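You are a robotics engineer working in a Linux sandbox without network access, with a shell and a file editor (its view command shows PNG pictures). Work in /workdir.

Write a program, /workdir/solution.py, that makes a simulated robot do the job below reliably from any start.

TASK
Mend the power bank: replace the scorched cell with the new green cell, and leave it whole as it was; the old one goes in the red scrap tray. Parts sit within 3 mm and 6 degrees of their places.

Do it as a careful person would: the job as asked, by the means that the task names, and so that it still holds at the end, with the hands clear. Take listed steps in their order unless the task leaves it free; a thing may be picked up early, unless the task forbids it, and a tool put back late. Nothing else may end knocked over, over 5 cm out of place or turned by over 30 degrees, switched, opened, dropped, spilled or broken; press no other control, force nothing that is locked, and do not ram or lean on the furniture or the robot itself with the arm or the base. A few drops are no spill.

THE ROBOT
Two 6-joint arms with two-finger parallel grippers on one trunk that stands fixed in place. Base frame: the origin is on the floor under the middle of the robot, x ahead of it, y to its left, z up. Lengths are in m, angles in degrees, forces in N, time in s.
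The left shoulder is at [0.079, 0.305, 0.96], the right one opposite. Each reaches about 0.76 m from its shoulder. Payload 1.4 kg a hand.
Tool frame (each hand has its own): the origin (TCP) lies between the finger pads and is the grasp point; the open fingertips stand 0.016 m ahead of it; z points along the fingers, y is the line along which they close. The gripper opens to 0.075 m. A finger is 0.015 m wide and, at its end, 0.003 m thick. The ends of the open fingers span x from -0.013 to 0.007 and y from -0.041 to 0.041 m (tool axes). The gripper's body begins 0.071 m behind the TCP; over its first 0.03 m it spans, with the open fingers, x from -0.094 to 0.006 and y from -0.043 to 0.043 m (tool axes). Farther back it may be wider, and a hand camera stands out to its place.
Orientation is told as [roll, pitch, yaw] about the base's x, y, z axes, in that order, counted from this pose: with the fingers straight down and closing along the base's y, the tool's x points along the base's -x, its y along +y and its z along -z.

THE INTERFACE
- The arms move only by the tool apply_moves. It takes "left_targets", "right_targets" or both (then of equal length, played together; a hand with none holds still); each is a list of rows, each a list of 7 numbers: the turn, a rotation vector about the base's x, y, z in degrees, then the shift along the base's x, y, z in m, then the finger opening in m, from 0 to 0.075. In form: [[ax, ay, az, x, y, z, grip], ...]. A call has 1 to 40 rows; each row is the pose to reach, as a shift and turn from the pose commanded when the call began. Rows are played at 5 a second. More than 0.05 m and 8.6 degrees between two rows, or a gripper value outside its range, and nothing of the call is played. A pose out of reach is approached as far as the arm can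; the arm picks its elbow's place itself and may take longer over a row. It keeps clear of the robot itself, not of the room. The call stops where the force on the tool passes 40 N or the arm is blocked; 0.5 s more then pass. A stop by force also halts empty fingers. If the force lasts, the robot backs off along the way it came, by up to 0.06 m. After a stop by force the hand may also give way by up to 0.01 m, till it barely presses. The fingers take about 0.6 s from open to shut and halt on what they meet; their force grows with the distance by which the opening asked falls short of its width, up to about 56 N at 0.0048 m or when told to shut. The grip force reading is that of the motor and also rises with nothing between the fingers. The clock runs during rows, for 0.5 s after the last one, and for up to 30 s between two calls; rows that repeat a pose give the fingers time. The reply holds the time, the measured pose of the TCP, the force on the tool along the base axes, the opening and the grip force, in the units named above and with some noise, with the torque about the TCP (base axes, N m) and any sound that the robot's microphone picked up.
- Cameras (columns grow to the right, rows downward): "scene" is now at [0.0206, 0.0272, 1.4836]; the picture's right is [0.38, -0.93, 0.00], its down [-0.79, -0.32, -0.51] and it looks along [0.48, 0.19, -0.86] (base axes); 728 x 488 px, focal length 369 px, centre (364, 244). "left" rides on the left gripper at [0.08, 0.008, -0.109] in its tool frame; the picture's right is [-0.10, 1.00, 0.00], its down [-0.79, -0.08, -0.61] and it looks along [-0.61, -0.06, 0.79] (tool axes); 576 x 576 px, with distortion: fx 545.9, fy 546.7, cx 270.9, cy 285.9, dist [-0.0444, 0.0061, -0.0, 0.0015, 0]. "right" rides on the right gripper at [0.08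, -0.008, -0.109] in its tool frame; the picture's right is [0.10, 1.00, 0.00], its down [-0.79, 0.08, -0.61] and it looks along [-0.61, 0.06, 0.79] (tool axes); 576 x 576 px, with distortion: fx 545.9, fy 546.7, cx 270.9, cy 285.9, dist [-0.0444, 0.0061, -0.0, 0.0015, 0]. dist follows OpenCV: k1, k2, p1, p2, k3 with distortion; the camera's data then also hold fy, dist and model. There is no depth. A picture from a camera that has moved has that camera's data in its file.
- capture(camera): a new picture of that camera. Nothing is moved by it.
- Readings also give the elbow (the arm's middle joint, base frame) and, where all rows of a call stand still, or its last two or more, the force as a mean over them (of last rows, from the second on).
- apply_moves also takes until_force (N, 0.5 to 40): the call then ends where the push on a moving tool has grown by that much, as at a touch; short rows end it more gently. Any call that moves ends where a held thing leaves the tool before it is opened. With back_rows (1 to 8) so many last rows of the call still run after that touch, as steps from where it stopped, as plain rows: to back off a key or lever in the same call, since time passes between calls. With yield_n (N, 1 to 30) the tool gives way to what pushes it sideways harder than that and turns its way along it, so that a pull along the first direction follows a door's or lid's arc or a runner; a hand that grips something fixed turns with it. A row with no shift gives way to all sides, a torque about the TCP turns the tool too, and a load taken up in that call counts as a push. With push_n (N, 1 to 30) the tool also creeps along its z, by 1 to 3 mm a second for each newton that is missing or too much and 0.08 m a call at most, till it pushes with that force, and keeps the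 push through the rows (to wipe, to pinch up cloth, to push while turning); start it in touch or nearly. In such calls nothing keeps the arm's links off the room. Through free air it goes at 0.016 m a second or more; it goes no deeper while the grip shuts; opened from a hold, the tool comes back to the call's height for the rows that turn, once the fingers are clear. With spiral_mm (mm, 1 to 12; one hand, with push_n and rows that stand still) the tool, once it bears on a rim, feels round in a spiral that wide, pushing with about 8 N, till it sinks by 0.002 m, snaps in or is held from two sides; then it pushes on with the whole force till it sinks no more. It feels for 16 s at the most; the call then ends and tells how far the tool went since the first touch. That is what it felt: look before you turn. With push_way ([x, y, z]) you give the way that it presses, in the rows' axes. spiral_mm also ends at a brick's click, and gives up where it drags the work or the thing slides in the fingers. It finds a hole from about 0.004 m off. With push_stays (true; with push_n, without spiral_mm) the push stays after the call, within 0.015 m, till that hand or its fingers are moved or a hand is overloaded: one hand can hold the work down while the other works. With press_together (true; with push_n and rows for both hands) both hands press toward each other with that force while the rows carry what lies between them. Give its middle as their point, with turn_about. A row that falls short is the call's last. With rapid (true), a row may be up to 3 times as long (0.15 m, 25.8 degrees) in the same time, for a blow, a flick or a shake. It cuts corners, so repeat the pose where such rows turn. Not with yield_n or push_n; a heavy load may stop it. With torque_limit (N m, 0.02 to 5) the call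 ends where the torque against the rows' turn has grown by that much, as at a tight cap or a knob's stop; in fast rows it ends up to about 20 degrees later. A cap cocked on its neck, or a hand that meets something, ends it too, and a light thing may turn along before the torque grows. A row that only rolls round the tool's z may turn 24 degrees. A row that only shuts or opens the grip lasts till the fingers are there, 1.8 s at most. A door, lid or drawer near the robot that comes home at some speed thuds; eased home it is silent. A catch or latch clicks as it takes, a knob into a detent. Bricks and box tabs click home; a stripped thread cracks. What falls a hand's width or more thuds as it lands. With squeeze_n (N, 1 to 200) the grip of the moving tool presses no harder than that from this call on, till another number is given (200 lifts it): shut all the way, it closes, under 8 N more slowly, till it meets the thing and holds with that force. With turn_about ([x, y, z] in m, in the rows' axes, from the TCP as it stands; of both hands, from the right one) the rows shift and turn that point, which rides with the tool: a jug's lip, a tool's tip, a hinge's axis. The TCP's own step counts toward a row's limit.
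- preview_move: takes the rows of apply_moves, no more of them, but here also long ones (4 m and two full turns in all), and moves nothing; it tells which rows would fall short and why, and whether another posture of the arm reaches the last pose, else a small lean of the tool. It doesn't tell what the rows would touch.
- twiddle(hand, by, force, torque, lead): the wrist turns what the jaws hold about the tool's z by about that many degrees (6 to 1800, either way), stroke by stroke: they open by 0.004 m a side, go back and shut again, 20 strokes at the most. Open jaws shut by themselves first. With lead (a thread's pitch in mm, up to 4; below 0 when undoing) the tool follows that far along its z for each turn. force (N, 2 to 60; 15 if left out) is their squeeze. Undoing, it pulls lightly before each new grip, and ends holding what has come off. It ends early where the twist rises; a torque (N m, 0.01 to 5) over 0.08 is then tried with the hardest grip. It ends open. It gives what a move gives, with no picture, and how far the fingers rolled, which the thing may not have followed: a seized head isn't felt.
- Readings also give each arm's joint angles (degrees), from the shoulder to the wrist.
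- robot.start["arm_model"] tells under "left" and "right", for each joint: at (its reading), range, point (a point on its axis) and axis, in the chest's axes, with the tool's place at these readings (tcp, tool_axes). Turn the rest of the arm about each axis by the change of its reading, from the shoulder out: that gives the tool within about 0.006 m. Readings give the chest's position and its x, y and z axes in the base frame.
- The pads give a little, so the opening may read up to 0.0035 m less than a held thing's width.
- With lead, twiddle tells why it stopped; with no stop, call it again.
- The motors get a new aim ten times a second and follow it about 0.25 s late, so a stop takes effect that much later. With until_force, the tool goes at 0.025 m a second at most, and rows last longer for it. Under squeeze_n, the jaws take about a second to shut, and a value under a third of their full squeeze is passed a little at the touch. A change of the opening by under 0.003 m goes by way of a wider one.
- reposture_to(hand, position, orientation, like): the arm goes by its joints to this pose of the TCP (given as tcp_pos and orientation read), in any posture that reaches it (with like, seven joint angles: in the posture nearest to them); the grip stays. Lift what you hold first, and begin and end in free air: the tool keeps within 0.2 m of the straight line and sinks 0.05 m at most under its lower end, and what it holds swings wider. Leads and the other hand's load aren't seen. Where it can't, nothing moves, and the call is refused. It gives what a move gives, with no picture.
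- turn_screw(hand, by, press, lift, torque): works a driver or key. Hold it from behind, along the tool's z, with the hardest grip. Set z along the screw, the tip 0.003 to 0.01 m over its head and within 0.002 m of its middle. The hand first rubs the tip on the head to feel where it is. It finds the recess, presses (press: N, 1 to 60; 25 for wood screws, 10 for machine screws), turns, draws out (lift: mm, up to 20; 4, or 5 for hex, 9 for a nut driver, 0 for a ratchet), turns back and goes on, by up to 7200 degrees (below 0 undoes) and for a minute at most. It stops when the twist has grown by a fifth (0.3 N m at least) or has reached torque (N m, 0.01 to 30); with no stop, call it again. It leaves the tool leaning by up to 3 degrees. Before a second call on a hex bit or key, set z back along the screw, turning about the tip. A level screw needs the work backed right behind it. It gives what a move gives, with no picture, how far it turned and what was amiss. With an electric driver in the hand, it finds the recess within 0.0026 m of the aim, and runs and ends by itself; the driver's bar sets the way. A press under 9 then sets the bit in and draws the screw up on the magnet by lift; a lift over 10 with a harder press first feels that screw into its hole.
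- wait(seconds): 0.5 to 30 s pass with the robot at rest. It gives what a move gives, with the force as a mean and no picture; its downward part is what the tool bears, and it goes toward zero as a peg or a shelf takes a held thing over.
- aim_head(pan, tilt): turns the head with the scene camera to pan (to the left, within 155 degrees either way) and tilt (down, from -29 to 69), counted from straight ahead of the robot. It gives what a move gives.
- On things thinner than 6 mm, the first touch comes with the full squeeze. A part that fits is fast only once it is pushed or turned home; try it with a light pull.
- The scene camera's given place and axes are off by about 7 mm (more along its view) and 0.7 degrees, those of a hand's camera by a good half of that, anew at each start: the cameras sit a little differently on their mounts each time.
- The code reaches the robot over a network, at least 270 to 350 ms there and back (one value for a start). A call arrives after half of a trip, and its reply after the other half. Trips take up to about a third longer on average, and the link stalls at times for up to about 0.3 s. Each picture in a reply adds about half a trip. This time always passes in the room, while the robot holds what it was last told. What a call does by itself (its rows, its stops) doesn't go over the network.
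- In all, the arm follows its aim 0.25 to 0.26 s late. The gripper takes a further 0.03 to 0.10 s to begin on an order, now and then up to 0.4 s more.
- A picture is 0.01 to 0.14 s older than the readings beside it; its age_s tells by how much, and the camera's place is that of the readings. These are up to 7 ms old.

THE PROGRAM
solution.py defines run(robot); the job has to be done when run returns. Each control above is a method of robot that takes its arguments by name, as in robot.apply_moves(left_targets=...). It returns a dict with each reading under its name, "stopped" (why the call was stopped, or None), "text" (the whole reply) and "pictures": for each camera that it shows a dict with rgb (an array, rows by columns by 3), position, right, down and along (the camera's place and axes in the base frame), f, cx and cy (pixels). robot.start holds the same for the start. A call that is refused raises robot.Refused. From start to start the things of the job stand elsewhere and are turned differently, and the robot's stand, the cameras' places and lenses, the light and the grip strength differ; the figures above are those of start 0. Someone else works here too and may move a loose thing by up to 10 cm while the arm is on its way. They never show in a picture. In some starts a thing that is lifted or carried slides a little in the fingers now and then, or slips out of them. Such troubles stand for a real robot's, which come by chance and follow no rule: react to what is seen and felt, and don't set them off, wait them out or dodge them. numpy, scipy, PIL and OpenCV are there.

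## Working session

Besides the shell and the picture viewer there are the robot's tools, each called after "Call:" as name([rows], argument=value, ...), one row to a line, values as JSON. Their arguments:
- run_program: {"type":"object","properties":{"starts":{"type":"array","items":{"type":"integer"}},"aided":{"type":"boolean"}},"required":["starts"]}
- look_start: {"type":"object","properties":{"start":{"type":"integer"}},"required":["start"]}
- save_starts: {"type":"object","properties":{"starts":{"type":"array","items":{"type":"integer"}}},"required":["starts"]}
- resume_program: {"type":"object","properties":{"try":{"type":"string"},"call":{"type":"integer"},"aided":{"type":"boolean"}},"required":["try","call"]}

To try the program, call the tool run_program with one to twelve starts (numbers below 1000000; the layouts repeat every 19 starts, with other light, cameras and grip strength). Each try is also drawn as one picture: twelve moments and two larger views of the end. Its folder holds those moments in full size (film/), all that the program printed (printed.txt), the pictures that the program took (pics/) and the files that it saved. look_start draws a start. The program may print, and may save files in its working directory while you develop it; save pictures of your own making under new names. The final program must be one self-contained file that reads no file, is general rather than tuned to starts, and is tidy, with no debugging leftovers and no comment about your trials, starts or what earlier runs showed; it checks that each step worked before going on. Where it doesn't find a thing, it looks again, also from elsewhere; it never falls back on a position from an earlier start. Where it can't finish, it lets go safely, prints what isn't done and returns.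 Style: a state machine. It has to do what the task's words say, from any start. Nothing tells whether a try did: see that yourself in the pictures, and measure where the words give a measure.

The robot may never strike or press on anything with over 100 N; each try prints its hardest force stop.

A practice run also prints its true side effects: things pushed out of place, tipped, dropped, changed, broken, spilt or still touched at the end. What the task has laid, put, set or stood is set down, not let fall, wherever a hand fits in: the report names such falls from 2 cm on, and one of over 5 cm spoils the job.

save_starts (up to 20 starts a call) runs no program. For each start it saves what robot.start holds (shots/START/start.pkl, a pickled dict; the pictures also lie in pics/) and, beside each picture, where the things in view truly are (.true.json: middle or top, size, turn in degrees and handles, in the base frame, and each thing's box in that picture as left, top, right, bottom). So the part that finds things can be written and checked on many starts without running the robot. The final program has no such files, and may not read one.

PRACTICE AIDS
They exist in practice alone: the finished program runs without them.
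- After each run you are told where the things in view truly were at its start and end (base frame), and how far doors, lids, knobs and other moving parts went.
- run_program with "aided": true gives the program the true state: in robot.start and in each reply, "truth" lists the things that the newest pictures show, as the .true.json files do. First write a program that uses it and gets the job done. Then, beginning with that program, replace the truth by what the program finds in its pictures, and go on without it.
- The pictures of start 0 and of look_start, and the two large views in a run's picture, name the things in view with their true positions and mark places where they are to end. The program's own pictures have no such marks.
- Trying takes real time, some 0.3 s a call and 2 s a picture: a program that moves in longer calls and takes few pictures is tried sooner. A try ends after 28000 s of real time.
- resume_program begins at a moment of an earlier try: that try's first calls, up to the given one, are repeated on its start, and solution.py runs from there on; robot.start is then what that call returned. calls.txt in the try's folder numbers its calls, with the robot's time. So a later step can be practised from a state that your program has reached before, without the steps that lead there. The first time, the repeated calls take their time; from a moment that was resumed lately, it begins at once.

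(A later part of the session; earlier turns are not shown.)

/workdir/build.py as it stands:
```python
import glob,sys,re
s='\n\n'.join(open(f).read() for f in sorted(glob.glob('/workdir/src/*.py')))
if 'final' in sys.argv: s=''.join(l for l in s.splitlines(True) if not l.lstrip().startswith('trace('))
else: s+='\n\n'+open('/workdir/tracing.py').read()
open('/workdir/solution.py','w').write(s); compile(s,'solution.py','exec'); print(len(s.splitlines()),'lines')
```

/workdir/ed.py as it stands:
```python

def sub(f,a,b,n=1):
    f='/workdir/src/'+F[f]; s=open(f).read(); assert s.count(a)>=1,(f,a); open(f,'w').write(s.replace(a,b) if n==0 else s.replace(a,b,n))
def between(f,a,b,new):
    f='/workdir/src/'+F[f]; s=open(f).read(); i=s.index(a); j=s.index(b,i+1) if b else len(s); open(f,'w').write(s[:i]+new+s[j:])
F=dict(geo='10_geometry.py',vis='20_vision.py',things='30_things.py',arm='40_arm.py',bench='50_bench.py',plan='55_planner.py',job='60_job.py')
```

```bash
cd /workdir; cat src/55_planner.py
```

```text
# ---------------------------------------------------------------------------
# Choosing grasps, places and ways
# ---------------------------------------------------------------------------

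MARGIN = 18 * MM
THINKING_TIME = 90
JOINT_MARGINS = np.radians([(12, 12, 35, 12, 12, 12), (12, 12, 12, 12, 12, 12)])


class Plan(NamedTuple):
    """Which arm moves the part by which grasp or shove, from which pose and to which."""
    cost: float
    arm: Arm
    grasp: object
    source: np.ndarray
    goal: np.ndarray = None
    stopover: bool = False


def backed(tool, distance):
    """The tool drawn back so that what was between the fingers stays in its camera's view."""
    return tool @ shift(*BACK_OFF * distance)


class Planner:
    def __init__(self, bench):
        self.bench, self.mishaps = bench, []

    def room(self, tool, opening, *but):
        points, needs = hand_skin(round(opening / MM))
        points = carry(tool, points)
        table = np.where((needs > 0) | (points[:, 2] < -3 * MM), points[:, 2], 1)
        return (np.minimum(self.bench.clearance(points, *but, berth=8 * MM), table) - needs).min()

    def own_room(self, arm, joints, opening):
        """The room left before the robot, which goes by its readings, keeps the hand off its own body."""
        points, _ = hand_skin(round(opening / MM))
        return self.bench.plate.distance(carry(arm.forward(joints)[0], points)).min() - 8 * MM

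    def strain(self, arm, tools, opening, *but):
        """A cost for tool poses near things, joint limits and earlier mishaps; infinite if one can't be taken."""
        postures, room = [], 1
        for tool in tools:
            room = min(room, self.room(tool, opening, *but))
            postures.append(arm.joints_for(tool, *postures[-1:], rounds=1) if room > 0 else None)
            if postures[-1] is None or self.own_room(arm, postures[-1], opening) < 0:
                return np.inf
        slack = (np.abs(np.array(postures)[:, None] - arm.limits) / JOINT_MARGINS).min()
        mishaps = sum(any(np.abs((tool - other) * (1, 1, 1, 7)).max() < 0.1 for tool in tools) for other in self.mishaps)
        return 12 * max(1 - room / MARGIN, 0) ** 2 + 5 * max(1 - slack, 0) ** 2 + 1.5 * (not arm.sights) + mishaps ** 2

    def effort(self, arm, part, grasp, placed):
        """The strain of taking the part up from that pose, or of putting it down there."""
        tool, rise = placed @ inv(grasp.hold), part.rise(placed)
        if rise and not grasp.seats or tool[2, 2] > -0.4:
            return np.inf
        return self.strain(arm, [tool, shift(z=rise + 0.025) @ tool, backed(tool, 0.05)], grasp.opening, part)

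    def parking_places(self, part, turns, count, apart):
        """(cost, pose) of places on the bare table for each of the turns, away from its edge and with room for the hand."""
        def room_wanted(thing):
            needy = thing.round and not thing.seated or thing.pose[2, 2] < 0.98
            return (0.06, 0.09) if needy else (0.035, 0.06) if thing is bench.tray else (0.035, 0.07)

        bench = self.bench
        crowding = np.max([1 - depth_within(bench.bare) / 0.04, 0.7 * (1 - bench.from_edge() / (0.08, 0.16)[part.tall])]
                          + [1 - thing.distance(GRID + 0.01 * Z) / room_wanted(thing)[part.tall]
                             for thing in bench.things(part)], axis=0)
        places = []
        for rest in map(part.grounded, turns):
            footprint = np.zeros((41, 41), np.uint8)
            corners = carry(rest, part.shape.corners)[:, 1::-1] / GRID_STEP + 20
            worst = cv2.dilate(crowding, cv2.fillConvexPoly(footprint, cv2.convexHull(np.int32(corners.round())), 1))
            costs = np.where(worst > 0.7, np.inf, 10 * np.maximum(worst, 0) ** 2 + 8 * np.linalg.norm(GRID, axis=2))
            places += [(cost, shift(*point) @ rest) for cost, point in cheapest(costs, count, apart)]
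        return places

    def tray_places(self, part):
        tray, places = self.bench.tray, []
        for x, y, heading in itertools.product((0, -0.025, 0.025), (0, -0.018, 0.018), range(0, 360, 20)):
            for cost, rest in ((0, UPRIGHT), (6, ON_ENDS[0])):
                placed = tray.pose @ shift(x, y, TRAY_FLOOR) @ part.grounded(turn(Z * heading * DEG) @ rest)
                if tray.distance(carry(shift(z=0.01) @ placed, part.skin)).min() > 8 * MM:
                    places.append((cost + 40 * abs(x) + 80 * abs(y), placed))
        return places

    def picks(self, part, placed):
        """The ways to take the part up from that pose; where room is short, with the fingers barely open."""
        picks = []
        for slack, risk in ((22 * MM, 0), (8 * MM, 5)):
            if all(pick.cost > 12 for pick in picks):
                for arm, grasp, source in itertools.product(self.bench.arms, part.grasps, part.twins(placed)):
                    grasp = grasp._replace(slack=slack)
                    cost = grasp.cost + risk + self.effort(arm, part, grasp, source)
                    picks += [Plan(cost, arm, grasp, source)] if cost < np.inf else []
        return picks

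    def plan(self, part, picks, places):
        """The cheapest way from one of the picks to one of the (cost, pose) places, or None."""
        best, least = None, np.inf
        for pick in sorted(picks, key=first):
            for place_cost, goal in sorted(places, key=first):
                if pick.cost + place_cost >= least:
                    break
                cost = pick.cost + place_cost + 0.7 * np.linalg.norm(difference(goal, pick.source)[:3])
                if cost < least:
                    cost += self.effort(pick.arm, part, pick.grasp, goal)
                    if cost < least:
                        best, least = pick._replace(cost=cost, goal=goal), cost
        return best

    def stopovers(self, part, places, count):
        """(cost, pose) of places on the table from which new grasps take the part on to one of the places."""
        hands, known = list(itertools.product(self.bench.arms, part.grasps)), {}

        def efforts(placed):
            key = tuple(placed.round(4).flat)
            if key not in known:
                known[key] = np.array([self.effort(arm, part, grasp, placed) for arm, grasp in hands])
            return known[key]

        turns = [turn(Z * yaw * DEG) @ rest for rest in part.rests for yaw in range(0, 360, 30)]
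        stops = self.parking_places(part, turns, count, apart=0.055)
        arriving = np.array([efforts(placed) for _, placed in stops])
        leaving = np.array([cost + np.min([efforts(twin) for twin in part.twins(placed)], axis=0) for cost, placed in stops])
        leaving += [8 + grasp.cost for arm, grasp in hands]
        onward = np.full(len(hands), np.inf)
        for cost, placed in sorted(places, key=first)[:60]:
            onward = np.minimum(onward, cost + efforts(placed))
        costs = [min((30 + cost + plan.cost for plan in self.turnovers(part, placed)), default=np.inf)
                 if ways.min() < np.inf else np.inf for (cost, placed), ways in zip(stops, arriving)]
        for _ in range(4):
            costs = np.minimum(costs, (leaving + onward).min(axis=1))
            onward = np.minimum(onward, (arriving + costs[:, None]).min(axis=0))
        return [(cost, placed) for cost, (_, placed) in zip(costs, stops)]

    def shoves(self, part, placed, shoves):
        """Plans for those of the shoves that leave the part on the table and don't run it into anything."""
        bench, plans = self.bench, []
        for shove in shoves:
            goal = placed @ shove.outcome
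            way = np.linspace(carry(placed, part.skin), carry(goal, part.skin), 6)
            rooms = np.min([thing.distance(way) for thing in bench.things(part)], axis=(0, 2))
            middles = grid_index(way.mean(axis=1))
            free = (rooms.min() > min(rooms[0], 8 * MM) - 3 * MM and bench.heights[middles].max() < RIM_HEIGHT
                    and bench.from_edge()[middles][-1] > 0.03)
            if free or shove.wall:
                tools = placed @ shove.way[np.linspace(0, len(shove.way) - 2, 5).astype(int)]
                tools = [backed(tools[0], 0.05), *tools, backed(tools[-1], 0.05)]
                plans += [Plan(shove.cost + 10 * (not free) + self.strain(arm, tools, shove.opening, part),
                               arm, shove, placed, goal) for arm in bench.arms]
        return [plan for plan in plans if plan.cost < np.inf]

    def turnovers(self, part, placed):
        return self.shoves(part, placed, [shove for shove in part.turnovers
                                          if placed[2, :3] @ shove.up > (0.85 if shove.wall else 0.98)])

    def in_the_way(self, part):
        """The loose part, if any, that can be moved and without which this one is much easier to get at."""
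        def difficulty(one):
            return min((plan.cost for plan in self.turnovers(one, one.pose) + self.picks(one, one.pose)), default=40)

        before = difficulty(part)
        for other in self.bench.loose() if before > 12 else []:
            if isinstance(other, Part) and other is not part:
                placed, other.pose = other.pose, None
                gain, other.pose = before - difficulty(part), placed
                if gain > 7 and difficulty(other) < before:
                    return other
        return None

    def push(self, part, way_on):
        """The first of the pushes that get the part to a pose for which `way_on` gives a plan, or None."""
        queue, best, deadline = [(0, part.pose, None)], (np.inf, None), time.process_time() + THINKING_TIME
        while queue and queue[0][0] < best[0] and time.process_time() < deadline:
            cost, placed, start = queue.pop(0)
            onward = start and way_on(placed)
            if onward:
                best = min(best, (cost + onward.cost, start), key=first)
            if cost + 10 < best[0]:
                for ways in pushes(part, placed):
                    queue += [(cost + plan.cost, part.settled(plan.goal), start or plan)
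                              for plan in sorted(self.shoves(part, placed, ways), key=first)[:1]]
                queue.sort(key=first)
        return best[1]

    def vantage(self, arm, point, distance, heading):
        """(cost, tool pose) from which the open hand's camera sees the point, about along the heading."""
        best = np.inf, None
        for swing, pitch in itertools.product(sorted(range(-160, 181, 20), key=abs), (15, 25, 5, 35, -10, 45, -25)):
            cost = abs(swing) / 15 + abs(pitch - 15) / 8
            if cost < best[0]:
                tool = backed(shift(*point) @ pointing(heading + swing, pitch), distance)
                sight = self.bench.clearance(np.linspace(point, (tool @ arm.mount)[:3, 3], 30))
                cost += 15 * np.any(sight[np.argmax(sight > 5 * MM):] < 0) + self.strain(arm, [tool], OPEN)
                best = min(best, (cost, tool), key=first)
        return best

    def travel(self, arm, goal):
        """Go to the joint angles by the lowest way that keeps the hand and its load clear of everything."""
        def room_at(joints):
            tool, opening = arm.pose_at(joints), max(arm.gap, arm.grip)
            room = min(self.room(tool, opening, arm.load), self.own_room(arm, joints, opening))
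            if not arm.load:
                return room
            points = carry(tool @ arm.hold, arm.load.skin)
            return min(room, self.bench.clearance(points, arm.load, berth=8 * MM).min(), points[:, 2].min())

        def raised(joints, level):
            tool = arm.forward(joints)[0]
            up, inward = max(level - tool[2, 3], 0) * Z, unit((arm.shoulder - tool[:3, 3]) * (1, 1, 0))
            for distance in (0, 0.02, 0.04, 0.07, 0.1):
                higher = arm.solve(shift(*up + distance * inward) @ tool, joints, limited=False)
                if higher is not None:
                    return np.clip(higher, *arm.limits)
            return joints

        if goal is None:
            raise Trouble(f"a place is out of the {arm.side} arm's reach")
        lowest, best = min(arm.forward(joints)[0][2, 3] for joints in (arm.joints, goal)), (np.inf,)
        for rise in (0, 0.02, 0.04, 0.06, 0.09, 0.12, 0.16, 0.2, 0.26):
            if rise < best[0]:
                corners = [arm.joints, raised(arm.joints, lowest + rise), raised(goal, lowest + rise), goal]
                rooms = np.array([room_at(joints) for joints in arm.sweep(corners, 0.012)])
                cost = rise + np.sum(np.maximum(1 - rooms / MARGIN, 0) ** 3)
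                best = min(best, (cost, corners, rooms), key=first)
        _, corners, rooms = best
        trace("note", "travel", arm.side, best[0], rooms[[0, rooms.argmin(), -1]] / MM)
        if rooms.min() < min(rooms[0], rooms[-1], 0) - 2 * MM:
            raise Trouble(f"there is no clear way for the {arm.side} arm")
        arm.play(arm.sweep(corners, 0.016 if arm.load else 0.025) + [goal])

    def go(self, arm, tool):
        self.travel(arm, arm.joints_for(tool))

    def withdraw(self, arm):
        """Fold the arm up and turn it outward, clear of the bench and of the head's view."""
        toward = inv(arm.base)[:3, 3] - arm.pivots[0]
        heading = np.arctan2(toward[1], toward[0]) + (50 if arm.side == "left" else -50) * DEG
        rest = np.r_[heading * arm.axes[0, 2], np.radians([-8, 104, 76, 90, 0])]
        if np.abs(arm.joints - rest).max() > 3 * DEG:
            self.travel(arm, rest)
```

```bash
cd /workdir; cat src/60_job.py
```

```text
# ---------------------------------------------------------------------------
# The job as a state machine: each state is a method that returns the next
# ---------------------------------------------------------------------------

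ON_TABLE, IN_TRAY, IN_BANK = "on the table", "in the scrap tray", "in the power bank"
TRIES_PER_STEP = 12
PROBES = np.array([(0, 0), (0, 0), (1.2, 0), (-1.2, 0), (0, 1.2), (0, -1.2), (2.4, 0), (-2.4, 0)]) * MM


class Job:
    def __init__(self, robot):
        self.robot = robot
        self.bench = bench = Bench(robot)
        self.planner = Planner(bench)
        self.steps = [(bench.cover, ON_TABLE), (bench.board, ON_TABLE), (bench.bridge, ON_TABLE), (bench.old, IN_TRAY),
                      (bench.new, IN_BANK), (bench.bridge, IN_BANK), (bench.board, IN_BANK), (bench.cover, IN_BANK)]
        self.arm = bench.arms[0]
        self.part = self.place = self.plan = None
        self.stopovers = {}
        self.tries = self.probes = self.cleared = 0
        self.surveyed = self.given_up = False

    def run(self):
        state = self.find_bank
        while state:
            trace("state", self, state)
            try:
                state = state()
            except Exception as trouble:
                print(f"{state.__name__}: {trouble}")
                trace("trouble", trouble)
                if self.plan:
                    self.planner.mishaps.append((self.plan.goal if self.holding() else self.plan.source)
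                                                @ inv(self.plan.grasp.hold))
                state = self.report if state == self.leave else self.recover

    # Finding things

    def find_bank(self):
        """A first glimpse tells from where to draw the arms back; the bank is then found in the clear view."""
        bench = self.bench
        bench.find_bank(View(self.robot.start["pictures"]["scene"]))
        if bench.find_bank(self.overview().view):
            return self.survey
        for pan in (0, 35, -35, 70, -70):
            self.robot.aim_head(pan=pan, tilt=55)
            if bench.find_bank(bench.picture("scene")) and bench.find_bank(self.overview().view):
                return self.survey
        print("The power bank is nowhere to be seen.")
        return self.report

    def overview(self):
        for arm in self.bench.arms:
            self.planner.withdraw(arm)
        return self.bench.look_from_head()

    def survey(self):
        bench = self.bench
        self.arm = min(bench.arms, key=lambda arm: np.linalg.norm(arm.shoulder))
        look = self.overview()
        bench.map_table(look)
        for thing in (bench.tray, bench.new):
            bench.discover(look, thing, tumbled=False)
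        bench.map_heights(look)
        self.surveyed = True
        return self.next_step

    def missing(self):
        bench = self.bench
        return [thing for thing in (bench.tray, *map(first, self.steps)) if thing.pose is None and not thing.seated]

    def next_step(self):
        if not self.steps or self.given_up:
            return self.leave
        if not self.surveyed:
            return self.find_bank
        self.part, self.place = self.steps[0]
        if not self.arm.sights:
            return self.calibrate
        if self.part.seated and self.part.pose is None:
            return self.find_scorched
        return self.search if self.missing() else self.choose

    def peer(self, point, distance, headings):
        """Look at a point with the open hand's camera; None if the arm can't get there."""
        _, tool = min((self.planner.vantage(self.arm, point, distance, heading) for heading in headings),
                      key=first)
        if tool is None:
            return None
        self.arm.grip = OPEN
        try:
            self.planner.go(self.arm, tool)
        except Trouble as trouble:
            print(f"peer: {trouble}")
            self.planner.mishaps += [tool, tool]
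        return self.bench.look_from_hand(self.arm)

    def along_bank(self, swing):
        """The heading along the bank away from the arm's shoulder, turned that far toward the back."""
        return [swing if self.arm.shoulder[0] < 0 else 180 - swing]

    def calibrate(self):
        for swing, distance in ((0, 0.11), (30, 0.08), (-30, 0.08)):
            self.peer((0, 0, 0.1), distance, self.along_bank(swing))
        if not self.arm.sights:
            raise Trouble(f"the {self.arm.side} hand's camera does not see the vise")
        return self.next_step

    def find_scorched(self):
        for swing in (35, 0, 60, -30):
            look = self.peer((0, 0, 0.085), 0.075, self.along_bank(swing))
            if look and self.bench.find_scorched(look):
                return self.next_step
        raise Trouble("no one cell looks scorched")

    def search(self):
        """Look for a lost thing with the head, then from place to place with the hand's camera."""
        bench, thing, overview = self.bench, self.missing()[0], self.overview()
        views = [(point, self.along_bank(swing)) for swing in (30, -40) for point in bench.lookouts(thing)]
        if bench.discover(overview, thing, tumbled=bool(thing.hints)):
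            point, heading = carry(thing.pose, thing.middle), thing.heading(thing.pose) / DEG
            views[:0] = [(point, [heading + swing, heading + swing + 180]) for swing in (20, 90)]
            if self.planner.vantage(self.arm, point, 0.1, heading)[1] is None:
                return self.next_step
            thing.pose, thing.hints = None, [*thing.hints, thing.pose]
        for point, headings in views:
            look = self.peer(point, 0.1, headings)
            if look and bench.discover(look, thing, tumbled=bool(thing.hints)):
                if bench.cover.seated:
                    bench.map_heights(overview)
                return self.next_step
        print(f"The {thing.name} is nowhere to be seen.")
        return self.leave

    # Taking a part

    def places(self):
        part = self.part
        if self.place == IN_BANK:
            return [(0, part.seat @ turn(Z * spin)) for spin in ((0, np.pi) if part.round else (0,))]
        if self.place == IN_TRAY:
            return self.planner.tray_places(part)
        turns = [turn(Z * heading * DEG) for heading in range(-90, 91, 30)]
        return self.planner.parking_places(part, turns, count=30, apart=0.022)

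    def route(self, picks):
        """The plan that takes the part to its place or, if one grasp can't do that, to a stopover on the table."""
        planner, places = self.planner, self.places()
        plan = planner.plan(self.part, picks, places)
        if plan or not picks:
            return plan
        layout = np.array([thing.pose[:3, 3] for thing in self.bench.things(self.part)]).round(2).tobytes()
        for count in (4, 640 // len(self.part.grasps)):
            case = (self.part, self.place, layout, count)
            if case not in self.stopovers:
                self.stopovers[case] = planner.stopovers(self.part, places, count)
            plan = planner.plan(self.part, picks, self.stopovers[case])
            if plan:
                return plan._replace(stopover=True)
        return None

    def way_on(self, placed):
        """The plan that turns the part over from that pose or, if it lies the right way, carries it on."""
        return (min(self.planner.turnovers(self.part, placed), key=first, default=None)
                or self.route(self.planner.picks(self.part, placed)))

    def choose(self):
        planner, part = self.planner, self.part
        scrapped = self.place == IN_TRAY and self.bench.in_tray(part, part.pose)
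        neighbour = not part.seated and self.cleared < 4 and planner.in_the_way(part)
        if neighbour:
            self.steps.insert(0, (neighbour, ON_TABLE))
            self.cleared += 1
            return self.next_step
        plan = self.way_on(part.pose) or not scrapped and planner.push(part, self.way_on)
        trace("plan", part, plan)
        if scrapped and (not plan or plan.stopover or self.tries > 2):
            return self.step_done
        if not plan:
            self.tries += 3
            if not part.seated:
                part.lose()
            raise Trouble(f"neither hand can put the {part.name} {self.place}")
        if plan.arm is not self.arm:
            planner.withdraw(self.arm)
        self.plan, self.arm, part.pose = plan, plan.arm, plan.source
        return self.approach if self.arm.sights else self.calibrate

    def grasp_pose(self):
        return self.part.pose @ inv(self.plan.grasp.hold)

    def lifted(self):
        return shift(z=self.part.rise(self.part.pose) + 0.018) @ self.arm.pose

    def approach(self):
        """Come down to the part in stages, making sure at each that it is still where it was."""
        arm, part, bench = self.arm, self.part, self.bench
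        arm.grip = self.plan.grasp.opening
        self.planner.go(arm, backed(self.grasp_pose(), 0.06))
        for distance in (0.015, 0):
            look = bench.look_from_hand(arm)
            if part.seated:
                if part is bench.bridge:
                    bench.measure(look, part, spread(0.5, 0.5))
            elif not distance and arm.grip < 0.01:
                bench.measure(look, part, level_spread(part.pose, 1, 1))
            elif not bench.track(look, part):
                arm.glide(backed(arm.pose, 0.05))
                raise Trouble(f"the {part.name} is not where it was")
            arm.settle(backed(self.grasp_pose(), distance), 0.8 * MM + distance / 10, step=0.008)
        return self.shove if isinstance(self.plan.grasp, Shove) else self.grasp

    def shove(self):
        part, shove = self.part, self.plan.grasp
        if shove.pinching:
            self.arm.set_grip(0)
        self.arm.follow(part.pose @ shove.way, touching=True)
        part.pose = part.pose @ shove.outcome
        if shove.wall:
            self.plan = self.plan._replace(grasp=Grasp(inv(shove.way[-1]) @ shove.outcome, shove.wall, 0, False, 1))
            return self.grasp
        self.let_go()
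        return self.look_again

    def look_again(self):
        """After a move that only prepares the step, find the part afresh."""
        self.planner.withdraw(self.arm)
        self.part.lose()
        return self.recover

    def grasp(self):
        arm, part, grasp = self.arm, self.part, self.plan.grasp
        if arm.joints_for(self.lifted(), arm.joints) is None:
            arm.glide(backed(arm.pose, 0.05), step=8 * MM)
            raise Trouble(f"the {arm.side} arm can't lift the {part.name} like this")
        arm.set_grip(0)
        off_level = abs(arm.pose - self.grasp_pose())[2, 3]
        trace("note", "too high", (arm.pose - self.grasp_pose())[2, 3] / MM)
        if abs(arm.gap - grasp.width) > 3.5 * MM or off_level > grasp.leeway:
            raise Trouble(f"the fingers did not close well on the {part.name}")
        arm.load, arm.hold = part, inv(arm.pose) @ part.pose
        arm.hold[1, 3] = grasp.hold[1, 3]
        arm.first_hold = arm.hold
        return self.lift

    def holding(self):
        return self.arm.load and self.arm.gap > 0.6 * self.plan.grasp.width

    def check_load(self):
        if not self.holding():
            raise Trouble(f"the {self.part.name} slipped out of the fingers")

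    def lift(self):
        arm, part = self.arm, self.part
        part.seated = False
        arm.glide(self.lifted(), step=3 * MM, touching=True)
        self.check_load()
        self.bench.look_from_hand(arm)
        return self.replan

    def replan(self):
        """Choose the goal anew, by how the part really sits in the hand and where things are now."""
        self.bench.notice_moves(self.bench.look_from_head())
        pick = Plan(0, self.arm, self.plan.grasp._replace(hold=self.arm.hold), self.part.pose)
        self.plan = self.route([pick]) or self.plan
        trace("plan", self.part, self.plan)
        return self.line_up if self.part.rise(self.plan.goal) else self.carry_over

    # Putting it down

    def over(self, height, aside=(0, 0)):
        """The tool's pose that holds the part that high over its goal."""
        return shift(*aside, height) @ self.plan.goal @ inv(self.arm.hold)

    def height(self):
        return (self.part.pose - self.plan.goal)[2, 3]

    def snapped(self):
        return "snap" in self.arm.heard

    def carry_over(self):
        arm, bench = self.arm, self.bench
        tray, before = bench.tray, bench.tray.pose
        into_tray = bench.in_tray(self.part, self.plan.goal)
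        self.planner.go(arm, self.over(0.04 if into_tray else 0.02))
        self.check_load()
        look = bench.look_from_hand(arm)
        if into_tray:
            if not bench.track(look, tray):
                tray.pose = tray.hints[-1]
                self.planner.withdraw(arm)
                raise Trouble("the scrap tray is not where it was")
            self.plan = self.plan._replace(goal=shift(*(tray.pose - before)[:2, 3]) @ self.plan.goal)
        return self.set_down

    def set_down(self):
        """Lower the part until it stays behind the command."""
        self.arm.settle(self.over(6 * MM), 1.5 * MM, step=6 * MM)
        for height in np.arange(0, -15, -2.5) * MM:
            self.arm.glide(self.over(height), step=2 * MM, touching=True)
            self.check_load()
            trace("note", "down", height / MM, self.height() / MM)
            if self.height() > height + 2.5 * MM:
                return self.release
        raise Trouble(f"the {self.part.name} met nothing to rest on")

    def line_up(self):
        """See the part and the bank together from beside the bank, then bring the part above its seat."""
        arm, part = self.arm, self.part
        self.planner.go(arm, self.over(part.free + 0.012, (0, -0.03)))
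        self.check_load()
        self.bench.look_from_hand(arm)
        arm.settle(self.over(part.free + 6 * MM), 1.2 * MM, step=8 * MM)
        self.bench.look_from_hand(arm)
        self.probes, arm.heard = 0, ""
        return self.aim

    def aim(self):
        """Bring the part just above its guides."""
        arm, part = self.arm, self.part
        if self.probes == len(PROBES):
            raise Trouble(f"the {part.name} does not go in")
        arm.settle(self.over(part.guided + 4 * MM, PROBES[self.probes]), 1.2 * MM, step=4 * MM)
        self.check_load()
        self.bench.look_from_hand(arm, load_shows=not part.round)
        arm.settle(self.over(part.guided + 2.5 * MM, PROBES[self.probes]), 0.7 * MM)
        trace("note", "lined", tw(inv(self.plan.goal) @ part.pose))
        return self.insert

    def insert(self):
        """Lower the part down its guides; if it stands on them instead, aim a little differently."""
        arm, part, aside = self.arm, self.part, PROBES[self.probes]
        for height in np.linspace(part.guided - 4 * MM, 0, int(part.guided / 0.007) + 2):
            arm.glide(self.over(height, aside), step=1.5 * MM, touching=True)
            self.check_load()
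            trace("note", "insert", height / MM, tw(inv(self.plan.goal) @ part.pose))
            if self.snapped():
                break
            if self.height() > max(height + 4 * MM, part.guided - 4.5 * MM):
                self.probes += 1
                if part.round:
                    arm.correct_depth(part.guided - 0.5 * MM - self.height())
                return self.aim
            if self.height() > height + 4 * MM:
                self.rock(height)
        return self.press

    def rock(self, height):
        """Free a part that binds on its guides, by circling ever wider."""
        for radius in np.array([1.5, 3, 4.5]) * MM:
            circle = [radius * np.array([np.cos(a), np.sin(a)]) for a in np.arange(13) * 30 * DEG]
            self.arm.follow([self.over(height - 1 * MM, aside) for aside in circle + [(0, 0)]], touching=True)
            trace("note", "rock", radius / MM, tw(inv(self.plan.goal) @ self.part.pose))
            if self.height() < height + 4 * MM or self.snapped():
                return
        raise Trouble(f"the {self.part.name} is stuck on its guides")

    def press(self):
        """Push the part home: until it snaps if it has a catch, else until it rests."""
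        arm, part = self.arm, self.part
        for depth in np.arange(3, 25 if part.snaps else 4, 3) * MM:
            if self.snapped():
                break
            arm.glide(self.over(-depth), step=3 * MM, touching=True)
            trace("note", "press", depth / MM, tw(inv(self.plan.goal) @ part.pose))
        return self.release

    def let_go(self):
        arm = self.arm
        arm.glide(arm.pose, touching=True)
        arm.load = None
        arm.set_grip(self.plan.grasp.opening)
        arm.glide(backed(arm.pose, 0.05), step=8 * MM)

    def release(self):
        self.let_go()
        return self.look_again if self.plan.stopover or self.given_up else self.verify

    def verify(self):
        """See that the part is where it should be, now that it is free of the fingers."""
        part, bench = self.part, self.bench
        look = bench.look_from_hand(self.arm)
        if self.place == IN_BANK:
            bench.measure(look, part, spread(2, 2))
            trace("note", "verify", tw(inv(self.plan.goal) @ part.pose))
            if not (self.snapped() if part.snaps else abs(self.height()) < 4 * MM):
                raise Trouble(f"the {part.name} is not seated")
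            part.pose, part.seated = part.seat, True
        elif not bench.track(look, part):
            raise Trouble(f"the {part.name} did not stay where it was put")
        return self.step_done

    def step_done(self):
        self.steps.pop(0)
        self.tries, self.plan, self.planner.mishaps = 0, None, []
        return self.count_cells if self.part.round and self.place == IN_BANK else self.next_step

    def count_cells(self):
        """A sound cell that has left its socket has to go back before the bank is closed."""
        bench = self.bench
        greens = bench.greens(self.overview(), [*bench.cells, bench.new])
        for one, green in zip([*bench.cells, bench.new], greens):
            if one.seated and green < 0.55 * np.nan_to_num(greens).max():
                one.seated = False
                one.lose()
                self.steps.insert(0, (one, IN_BANK))
        return self.next_step

    # When a step isn't done yet, and ending

    def recover(self):
        """Go on from how things stand; after too many tries, only to put down what is in the hand."""
        arm, part = self.arm, self.part
        self.tries += 1
        if self.tries > TRIES_PER_STEP + 3:
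            return self.leave
        if self.tries > TRIES_PER_STEP:
            self.given_up, self.place = True, ON_TABLE
        if self.holding():
            return self.lift if part.rise(part.pose) or carry(part.pose, part.skin)[:, 2].min() < 0.01 else self.replan
        if arm.load:
            arm.load, part.pose = None, self.bench.landing(part)
            part.lose(part.seat)
            return self.take_stock
        if arm.grip == 0:
            self.let_go()
            if part.pose is not None and not part.seated:
                part.lose()
        return self.next_step

    def take_stock(self):
        """After a part has fallen, see what it has knocked aside."""
        self.let_go()
        look = self.overview()
        for thing in self.bench.loose():
            self.bench.track(look, thing)
        return self.next_step

    def leave(self):
        if self.arm.grip == 0:
            self.let_go()
        for arm in self.bench.arms:
            self.planner.withdraw(arm)
        return self.report

    def report(self):
        for part, place in self.steps:
            print(f"Not done: putting the {part.name} {place}.")
        if not self.steps:
            print("The power bank is mended.")


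def run(robot):
    Job(robot).run()
```

```bash
cd /workdir; cat > p.py <<'EOF'
from ed import *
sub('plan','''"""A cost for tool poses near things, joint limits and earlier mishaps; infinite if one can't be taken."""''','''"""A cost for tool poses near things, joint limits and this step's mishaps; infinite if out of reach."""''')
EOF
PYTHONPATH=. python p.py; python build.py final; grep -n "trace\|truth\|open(\|pickle\|debug\|TODO" solution.py; awk 'length>120' solution.py | wc -l; awk 'length>130' solution.py | wc -l; cat tracing.py | head -80; cat st.sh; cat lg.sh
```

```text
1983 lines
15
0
# dev-only hooks, appended by build.py
import sys,time; sys.path.insert(0,'/workdir')
from rec import Rec
import looks as _looks
np.set_printoptions(precision=2,suppress=True,linewidth=220)
_T={'log':sys.stdout,'robot':None,'t0':time.process_time(),'draw':True,'dir':'.'}
_N={'cover':'blue cover','charging board':'charging board','contact bridge':'orange contact bridge','scorched cell':'scorched cell','new cell':'new green cell','scrap tray':'red scrap tray'}
def tw(T): t=to_twist(T); return np.r_[t[:3]/DEG,t[3:]/MM]
def _up(T): i=np.abs(T[2,:3]).argmax(); return '+-'[int(T[2,i]<0)]+'xyz'[i]+'%d'%(np.arccos(min(abs(T[2,i]),1))/DEG)
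def _w(*a):
    print(f"{_T['robot'].n:4d}",*[round(float(x),2) if isinstance(x,(float,np.floating)) else x for x in a],file=_T['log'],flush=True)
def _true(name):
    r=_T['robot']; c=[t for t in r.start.get('truth') or [] if t['name']=='blue cover']
    t=[t for t in r.last.get('truth') or [] if t['name']==_N.get(name) and 'centre' in t]
    if not c or not t: return ''
    c=c[0]; t=t[0]; B=shift(*c['centre'][:2],.73)@turn(Z*c['yaw']*DEG)
    return f"TRUE {carry(inv(B),t['centre'])/MM} yaw {t['yaw']-c['yaw']} tilt {t['tilt']}"
def _draw(look,shape,T,others,col):
    if not _T['draw']: return
    n=_T['robot'].n
    if _T.get('n')!=n: _T['n']=n; _T['im']=cv2.resize((255*(np.clip(look.view.rgb[:,:,::-1],0,255)/255)**.75).astype('uint8'),None,fx=1.5,fy=1.5,interpolation=cv2.INTER_CUBIC)
    im=_T['im']
    for p in shape.edges(look.view,T,others).pixels: cv2.circle(im,tuple(int(round(x*8)) for x in (p+.5)*1.5-.5),9,col,-1,cv2.LINE_AA,3)
    cv2.imwrite(f"{_T['dir']}/f{n:04d}.jpg",im[::-1,::-1] if im.shape[0]==im.shape[1] else im)
def trace(kind,*a):
    if _T['robot'] is None: return
    if kind=='state': _T['state']=a[1].__name__
    if kind in('measure','sightings') and 'looks' in _T: _looks.dump(_T['looks'],_T['robot'],_T.get('state'),kind,*a[:3],a[3] if kind=='measure' else None)
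    if kind=='hold' and 'looks' in _T: _looks.dump(_T['looks'],_T['robot'],_T.get('state'),kind,a[0],a[1].load,a[2])
    if kind=='note': _w('  ',*a)
    elif kind=='trouble':
        _w('  ','TROUBLE',a[0])
        if not isinstance(a[0],Trouble):
            import traceback; traceback.print_exc(file=_T['log']); _T['log'].flush()
    elif kind=='state': _w('==',a[1].__name__,a[0].part and a[0].part.name,a[0].place,'cpu',round(time.process_time()-_T['t0']))
    elif kind=='move':
        arm,r,n=a; s=arm.side
        _w('     mv',s[0],n,'t',r['clock'],(arm.pose[:3,3]/MM).round(1),'F',r[s+'_ft_force'],'gap',arm.gap/MM,r[s+'_grip_force'],r['stopped'] or '',*[l for l in r['text'].splitlines() if 'heard' in l])
    elif kind=='vise':
        b,arm,look,f=a; d=difference(inv(f.pose)@inv(arm.mount),arm.pose)
        creep=tw(inv(arm.forward(arm.motors)[0])@arm.base@look.view.pose@inv(arm.given_mount))[3:]
        _w('   vise',f.match,round(f.support),'corr',np.r_[d[:3]/DEG,d[3:]/MM],'creep',creep,'q',(arm.joints/DEG).round())
        fast=(b.vise,b.rack,*(p for p in (b.board,b.cover) if p.seated)); _draw(look,joined(fast),f.pose,b.around(look,*fast),(0,0,255))
        _draw(look,*look.own[0],[],(255,255,0))
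    elif kind=='hold':
        b,arm,look,n,w=a; p=arm.load; f=w if w.match>n.match+.1 else n
        _w('   hold',p.name,n.match,tw(arm.mount@n.pose@inv(arm.first_hold)),w.match,tw(arm.mount@w.pose@inv(arm.first_hold)),'mid',carry(look.camera@f.pose,p.middle)/MM,_true(p.name))
        _draw(look,p.shape,f.pose,b.around(look,p),(0,255,255))
    elif kind=='measure':
        b,t,look,g,f,there=a
        _w('   measure',t.name,there,f.match,round(f.support),tw(inv(g)@look.camera@f.pose),'mid',carry(look.camera@f.pose,t.middle)/MM,_true(t.name))
        _draw(look,t.shape,f.pose,b.around(look,t),(255,0,255) if there else (255,255,255))
    elif kind=='sightings':
        b,t,look,S=a; S=sorted(S,key=first,reverse=True)
        _w('   sightings',t.name,*['| %s s%.2f m%.2f %s'%(_up(p),s,f.match,(carry(p,t.middle)/MM).round()) for s,p,f in S[:2]],_true(t.name))
        if S: _draw(look,t.shape,S[0][2].pose,b.around(look,t),(255,0,255))
    elif kind=='plan':
        p,best=a[:2]
        if best: _w('   plan',p.name,best.cost,best.arm.side,'tool z',(best.source@inv(best.grasp.hold))[:3,2],'at',inv(best.grasp.hold)[:3,3]/MM,'goal',_up(best.goal),tw(best.goal).round(),*a[2:])
        else: _w('   plan',p.name,'NONE')
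def run(robot):
    robot=Rec(robot); _T['robot']=robot; _T['log']=open('log.txt','w'); _T['looks']=open('looks.pkl','wb')
    Job(robot).run()
#!/bin/bash
python story.py "$@" | sed -E 's/the fingers did not close well on the [a-z ]*/badclose /g; s/the (cover|charging board|contact bridge|new cell|scorched cell) //g; s/neither hand can put[a-z ]*/noplan /g; s/was stopped in row//g; s/slipped out of the[a-z ]*/slip /g; s/is not where it was/gone/g; s/did not stay where[a-z ]*/nostay /g'
#!/bin/bash
# lg.sh run from to [exclude-regex]
awk -v a=$2 -v b=$3 '$1>=a && $1<=b' runs/$1/log.txt | grep -Ev "${4:-travel|mount}" | sed 's/creep.*//; s/  */ /g; s/\[ /[/g' | cut -c1-210
```

Call:
run_program(starts=[330,331,332,333,334,335,336,337,338,339,340,341])

```text
start 330: the program ran to its end; ended at 611 s after 270 calls; force stops 0; side effects: none; picture: runs/031_start330/film.png
truly, at the start (base frame, m): new green cell middle [0.33, 0.456, 0.763], turned 105.0 degrees; blue cover middle [0.396, 0.354, 0.807], turned -45.0 degrees; red scrap tray middle [0.198, 0.438, 0.742], turned -45.0 degrees; white cell holder middle [0.474, 0.177, 0.739], turned -45.0 degrees; power bank leaflet middle [0.583, 0.602, 0.863], turned -40.0 degrees
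truly, at the end (base frame, m): blue cover middle [0.396, 0.354, 0.807], turned -45.0 degrees; scorched cell middle [0.197, 0.442, 0.767], turned 44.0 degrees; red scrap tray top [0.198, 0.438, 0.734], turned -45.0 degrees; red scrap tray middle [0.198, 0.438, 0.742], turned -45.0 degrees; small monitor middle [0.184, 0.799, 0.775], turned -45.0 degrees; zoom lens middle [-0.028, 0.757, 0.776], turned -45.0 degrees
The power bank is mended.

start 331: the program ran to its end; ended at 443 s after 229 calls; force stops 0; side effects: none; picture: runs/031_start331/film.png
truly, at the start (base frame, m): new green cell middle [0.582, 0.304, 0.763], turned 3.0 degrees; blue cover middle [0.431, 0.389, 0.807], turned -45.0 degrees; red scrap tray top [0.233, 0.474, 0.734], turned -45.0 degrees; red scrap tray middle [0.233, 0.474, 0.742], turned -45.0 degrees; white cell holder middle [0.509, 0.212, 0.739], turned -45.0 degrees
truly, at the end (base frame, m): blue cover middle [0.431, 0.389, 0.807], turned -45.0 degrees; scorched cell middle [0.254, 0.455, 0.767], turned -44.0 degrees; red scrap tray top [0.233, 0.474, 0.734], turned -45.0 degrees; red scrap tray middle [0.233, 0.474, 0.742], turned -45.0 degrees; zoom lens middle [0.007, 0.792, 0.776], turned -45.0 degrees
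The power bank is mended.

start 332: the program ran to its end; ended at 563 s after 275 calls; force stops 0; side effects: none; picture: runs/031_start332/film.png
truly, at the start (base frame, m): new green cell middle [0.571, 0.231, 0.763], turned 94.0 degrees; blue cover middle [0.396, 0.354, 0.807], turned -45.0 degrees; red scrap tray top [0.198, 0.438, 0.734], turned -45.0 degrees; red scrap tray middle [0.198, 0.438, 0.742], turned -45.0 degrees; white cell holder middle [0.474, 0.177, 0.739], turned -45.0 degrees; power bank leaflet middle [0.614, 0.541, 0.863], turned -31.0 degrees
truly, at the end (base frame, m): blue cover middle [0.396, 0.354, 0.807], turned -45.0 degrees; scorched cell middle [0.227, 0.432, 0.767], turned 114.0 degrees; red scrap tray top [0.198, 0.438, 0.734], turned -45.0 degrees; red scrap tray middle [0.198, 0.438, 0.742], turned -45.0 degrees; small monitor middle [0.184, 0.799, 0.775], turned -45.0 degrees; zoom lens middle [-0.028, 0.757, 0.776], turned -45.0 degrees
carry_over: the left arm was stopped in row 24 (left hand): the held thing left the tool; the commanded pose is now the measured one
The power bank is mended.

start 333: the program ran to its end; ended at 594 s after 293 calls; force stops 0; side effects: none; picture: runs/031_start333/film.png
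truly, at the start (base frame, m): new green cell middle [0.606, 0.275, 0.763], turned 98.0 degrees; blue cover middle [0.502, 0.247, 0.807], turned -45.0 degrees; red scrap tray top [0.457, 0.122, 0.734], turned 162.0 degrees; silver lens adapter middle [0.134, 0.594, 0.742], turned -45.0 degrees; red scrap tray middle [0.457, 0.122, 0.742], turned 162.0 degrees; red column knob middle [0.194, 0.654, 0.739], turned -45.0 degrees; white cell holder middle [0.58, 0.071, 0.739], turned -45.0 degrees; small monitor middle [0.29, 0.693, 0.775], turned -45.0 degrees
truly, at the end (base frame, m): blue cover middle [0.502, 0.247, 0.807], turned -45.0 degrees; scorched cell middle [0.459, 0.122, 0.767], turned -38.0 degrees; red scrap tray top [0.458, 0.122, 0.734], turned 162.0 degrees; red column knob middle [0.194, 0.654, 0.739], turned -45.0 degrees; small monitor middle [0.29, 0.693, 0.775], turned -45.0 degrees; wooden monitor holder middle [0.29, 0.693, 0.739], turned -45.0 degrees
grasp: the fingers did not close well on the charging board
insert: the cover is stuck on its guides
The power bank is mended.

start 334: the program ran to its end; ended at 696 s after 309 calls; force stops 0; side effects: none; picture: runs/031_start334/film.png
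truly, at the start (base frame, m): new green cell middle [0.489, 0.32, 0.763], turned -81.0 degrees; blue cover middle [0.431, 0.247, 0.807], turned -45.0 degrees; red scrap tray top [0.353, 0.195, 0.734], turned -60.0 degrees; red scrap tray middle [0.353, 0.195, 0.742], turned -60.0 degrees; power bank leaflet middle [0.556, 0.483, 0.863], turned -43.0 degrees; silver lens adapter middle [0.064, 0.594, 0.742], turned -45.0 degrees; white cell holder middle [0.509, 0.071, 0.739], turned -45.0 degrees
truly, at the end (base frame, m): blue cover middle [0.431, 0.247, 0.807], turned -45.0 degrees; scorched cell middle [0.351, 0.194, 0.767], turned -41.0 degrees; red scrap tray top [0.353, 0.195, 0.734], turned -60.0 degrees; small monitor middle [0.219, 0.693, 0.775], turned -45.0 degrees; wooden monitor holder middle [0.219, 0.693, 0.739], turned -45.0 degrees; power bank leaflet middle [0.556, 0.483, 0.863], turned -43.0 degrees; zoom lens middle [0.007, 0.651, 0.776], turned -45.0 degrees; red scrap tray middle [0.353, 0.195, 0.742], turned -60.0 degrees
line_up: the left arm was stopped in row 9 (left hand): the held thing left the tool; the commanded pose is now the measured one
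The power bank is mended.

start 335: the program ran to its end; ended at 493 s after 254 calls; force stops 0; side effects: none; picture: runs/031_start335/film.png
truly, at the start (base frame, m): new green cell middle [0.578, 0.287, 0.763], turned 108.0 degrees; blue cover middle [0.431, 0.318, 0.807], turned -45.0 degrees; red scrap tray top [0.233, 0.403, 0.734], turned -45.0 degrees; red scrap tray middle [0.233, 0.403, 0.742], turned -45.0 degrees; white cell holder middle [0.509, 0.141, 0.739], turned -45.0 degrees; power bank leaflet middle [0.626, 0.455, 0.863], turned -41.0 degrees
truly, at the end (base frame, m): blue cover middle [0.431, 0.318, 0.807], turned -45.0 degrees; scorched cell middle [0.254, 0.384, 0.767], turned -64.0 degrees; red scrap tray top [0.233, 0.403, 0.734], turned -45.0 degrees; red scrap tray middle [0.233, 0.403, 0.742], turned -45.0 degrees; zoom lens middle [0.007, 0.721, 0.776], turned -45.0 degrees
The power bank is mended.

start 336: the program ran to its end; ended at 495 s after 255 calls; force stops 0; side effects: none; picture: runs/031_start336/film.png
truly, at the start (base frame, m): new green cell middle [0.366, -0.136, 0.763], turned 108.0 degrees; blue cover middle [0.48, -0.03, 0.807], turned -90.0 degrees; red scrap tray top [0.4, 0.17, 0.734], turned -90.0 degrees; white cell holder middle [0.41, -0.21, 0.739], turned -90.0 degrees; red scrap tray middle [0.4, 0.17, 0.742], turned -90.0 degrees
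truly, at the end (base frame, m): new green cell middle [0.48, -0.04, 0.783], turned 106.0 degrees; blue cover middle [0.48, -0.03, 0.807], turned -90.0 degrees; scorched cell middle [0.402, 0.174, 0.767], turned -129.0 degrees; red scrap tray top [0.4, 0.17, 0.734], turned -90.0 degrees; white cell holder middle [0.41, -0.21, 0.739], turned -90.0 degrees; silver lens adapter middle [0.465, 0.475, 0.742], turned -90.0 degrees; red scrap tray middle [0.4, 0.17, 0.742], turned -90.0 degrees; zoom lens middle [0.465, 0.555, 0.776], turned -90.0 degrees; red column knob middle [0.55, 0.475, 0.739], turned -90.0 degrees; blue camera middle [0.55, 0.555, 0.75], turned -90.0 degrees; small monitor middle [0.645, 0.435, 0.775], turned -90.0 degrees
The power bank is mended.

start 337: the program ran to its end; ended at 500 s after 246 calls; force stops 0; side effects: none; picture: runs/031_start337/film.png
truly, at the start (base frame, m): new green cell middle [0.278, -0.134, 0.763], turned 117.0 degrees; blue cover middle [0.48, -0.03, 0.807], turned -90.0 degrees; red scrap tray top [0.4, 0.17, 0.734], turned -90.0 degrees; red scrap tray middle [0.4, 0.17, 0.742], turned -90.0 degrees; white cell holder middle [0.41, -0.21, 0.739], turned -90.0 degrees; silver lens adapter middle [0.465, 0.475, 0.742], turned -90.0 degrees
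truly, at the end (base frame, m): blue cover middle [0.48, -0.03, 0.807], turned -90.0 degrees; scorched cell middle [0.4, 0.174, 0.767], turned -129.0 degrees; red scrap tray top [0.4, 0.17, 0.734], turned -90.0 degrees; white cell holder middle [0.41, -0.21, 0.739], turned -90.0 degrees; red scrap tray middle [0.4, 0.17, 0.742], turned -90.0 degrees; silver lens adapter middle [0.465, 0.475, 0.742], turned -90.0 degrees; zoom lens middle [0.465, 0.555, 0.776], turned -90.0 degrees; red column knob middle [0.55, 0.475, 0.739], turned -90.0 degrees; blue camera middle [0.55, 0.555, 0.75], turned -90.0 degrees; small monitor middle [0.645, 0.435, 0.775], turned -90.0 degrees
The power bank is mended.

start 338: the program ran to its end; ended at 527 s after 280 calls; force stops 0; side effects: none; picture: runs/031_start338/film.png
truly, at the start (base frame, m): new green cell middle [0.449, -0.176, 0.763], turned 121.0 degrees; blue cover middle [0.53, -0.18, 0.807], turned -90.0 degrees; red scrap tray top [0.45, 0.02, 0.734], turned -90.0 degrees; red scrap tray middle [0.45, 0.02, 0.742], turned -90.0 degrees; white cell holder middle [0.46, -0.36, 0.739], turned -90.0 degrees
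truly, at the end (base frame, m): new green cell middle [0.53, -0.19, 0.783], turned 121.0 degrees; blue cover middle [0.53, -0.18, 0.807], turned -90.0 degrees; scorched cell middle [0.452, 0.023, 0.767], turned -90.0 degrees; red scrap tray top [0.45, 0.02, 0.734], turned -90.0 degrees; zoom lens middle [0.515, 0.405, 0.776], turned -90.0 degrees; silver lens adapter middle [0.515, 0.325, 0.742], turned -90.0 degrees; white cell holder middle [0.46, -0.36, 0.739], turned -90.0 degrees; red column knob middle [0.6, 0.325, 0.739], turned -90.0 degrees; blue camera middle [0.6, 0.405, 0.75], turned -90.0 degrees; focus arm middle [0.556, 0.51, 0.744], turned -90.0 degrees; red scrap tray middle [0.45, 0.02, 0.742], turned -90.0 degrees
The power bank is mended.

start 339: the program ran to its end; ended at 519 s after 265 calls; force stops 0; side effects: none; picture: runs/031_start339/film.png
truly, at the start (base frame, m): new green cell middle [0.624, 0.029, 0.763], turned 75.0 degrees; blue cover middle [0.502, 0.247, 0.807], turned -45.0 degrees; red scrap tray top [0.453, 0.131, 0.734], turned -78.0 degrees; red scrap tray middle [0.453, 0.131, 0.742], turned -78.0 degrees; white cell holder middle [0.58, 0.071, 0.739], turned -45.0 degrees
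truly, at the end (base frame, m): blue cover middle [0.502, 0.247, 0.807], turned -45.0 degrees; scorched cell middle [0.453, 0.131, 0.767], turned -39.0 degrees; red scrap tray top [0.453, 0.131, 0.734], turned -78.0 degrees; small monitor middle [0.29, 0.693, 0.775], turned -45.0 degrees; wooden monitor holder middle [0.29, 0.693, 0.739], turned -45.0 degrees; focus arm middle [0.032, 0.753, 0.744], turned -45.0 degrees
grasp: the fingers did not close well on the contact bridge
approach: something holds the left arm back
The power bank is mended.

start 340: the program ran to its end; ended at 523 s after 268 calls; force stops 0; side effects: none; picture: runs/031_start340/film.png
truly, at the start (base frame, m): new green cell middle [0.405, -0.122, 0.763], turned -22.0 degrees; blue cover middle [0.48, -0.13, 0.807], turned -90.0 degrees; red scrap tray top [0.4, 0.07, 0.734], turned -90.0 degrees; white cell holder middle [0.41, -0.31, 0.739], turned -90.0 degrees; red scrap tray middle [0.4, 0.07, 0.742], turned -90.0 degrees; power bank leaflet middle [0.668, -0.146, 0.863], turned -93.0 degrees; silver lens adapter middle [0.465, 0.375, 0.742], turned -90.0 degrees
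truly, at the end (base frame, m): new green cell middle [0.48, -0.14, 0.783], turned -23.0 degrees; blue cover middle [0.48, -0.13, 0.807], turned -90.0 degrees; scorched cell middle [0.401, 0.071, 0.767], turned -89.0 degrees; red scrap tray top [0.4, 0.07, 0.734], turned -90.0 degrees; white cell holder middle [0.41, -0.31, 0.739], turned -90.0 degrees; zoom lens middle [0.465, 0.455, 0.776], turned -90.0 degrees; silver lens adapter middle [0.465, 0.375, 0.742], turned -90.0 degrees; red column knob middle [0.55, 0.375, 0.739], turned -90.0 degrees; red scrap tray middle [0.4, 0.07, 0.742], turned -90.0 degrees; blue camera middle [0.55, 0.455, 0.75], turned -90.0 degrees; focus arm middle [0.506, 0.56, 0.744], turned -90.0 degrees; small monitor middle [0.645, 0.335, 0.775], turned -90.0 degrees
grasp: the fingers did not close well on the charging board
The power bank is mended.

start 341: the program ran to its end; ended at 508 s after 248 calls; force stops 0; side effects: none; picture: runs/031_start341/film.png
truly, at the start (base frame, m): new green cell middle [0.482, 0.334, 0.763], turned -37.0 degrees; blue cover middle [0.431, 0.318, 0.807], turned -45.0 degrees; red scrap tray top [0.233, 0.403, 0.734], turned -45.0 degrees; red scrap tray middle [0.233, 0.403, 0.742], turned -45.0 degrees; white cell holder middle [0.509, 0.141, 0.739], turned -45.0 degrees
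truly, at the end (base frame, m): blue cover middle [0.431, 0.318, 0.807], turned -45.0 degrees; scorched cell middle [0.264, 0.396, 0.767], turned -64.0 degrees; red scrap tray top [0.233, 0.403, 0.734], turned -45.0 degrees; red scrap tray middle [0.233, 0.403, 0.742], turned -45.0 degrees; zoom lens middle [0.007, 0.721, 0.776], turned -45.0 degrees; power bank leaflet middle [0.584, 0.557, 0.863], turned -52.0 degrees
The power bank is mended.
```

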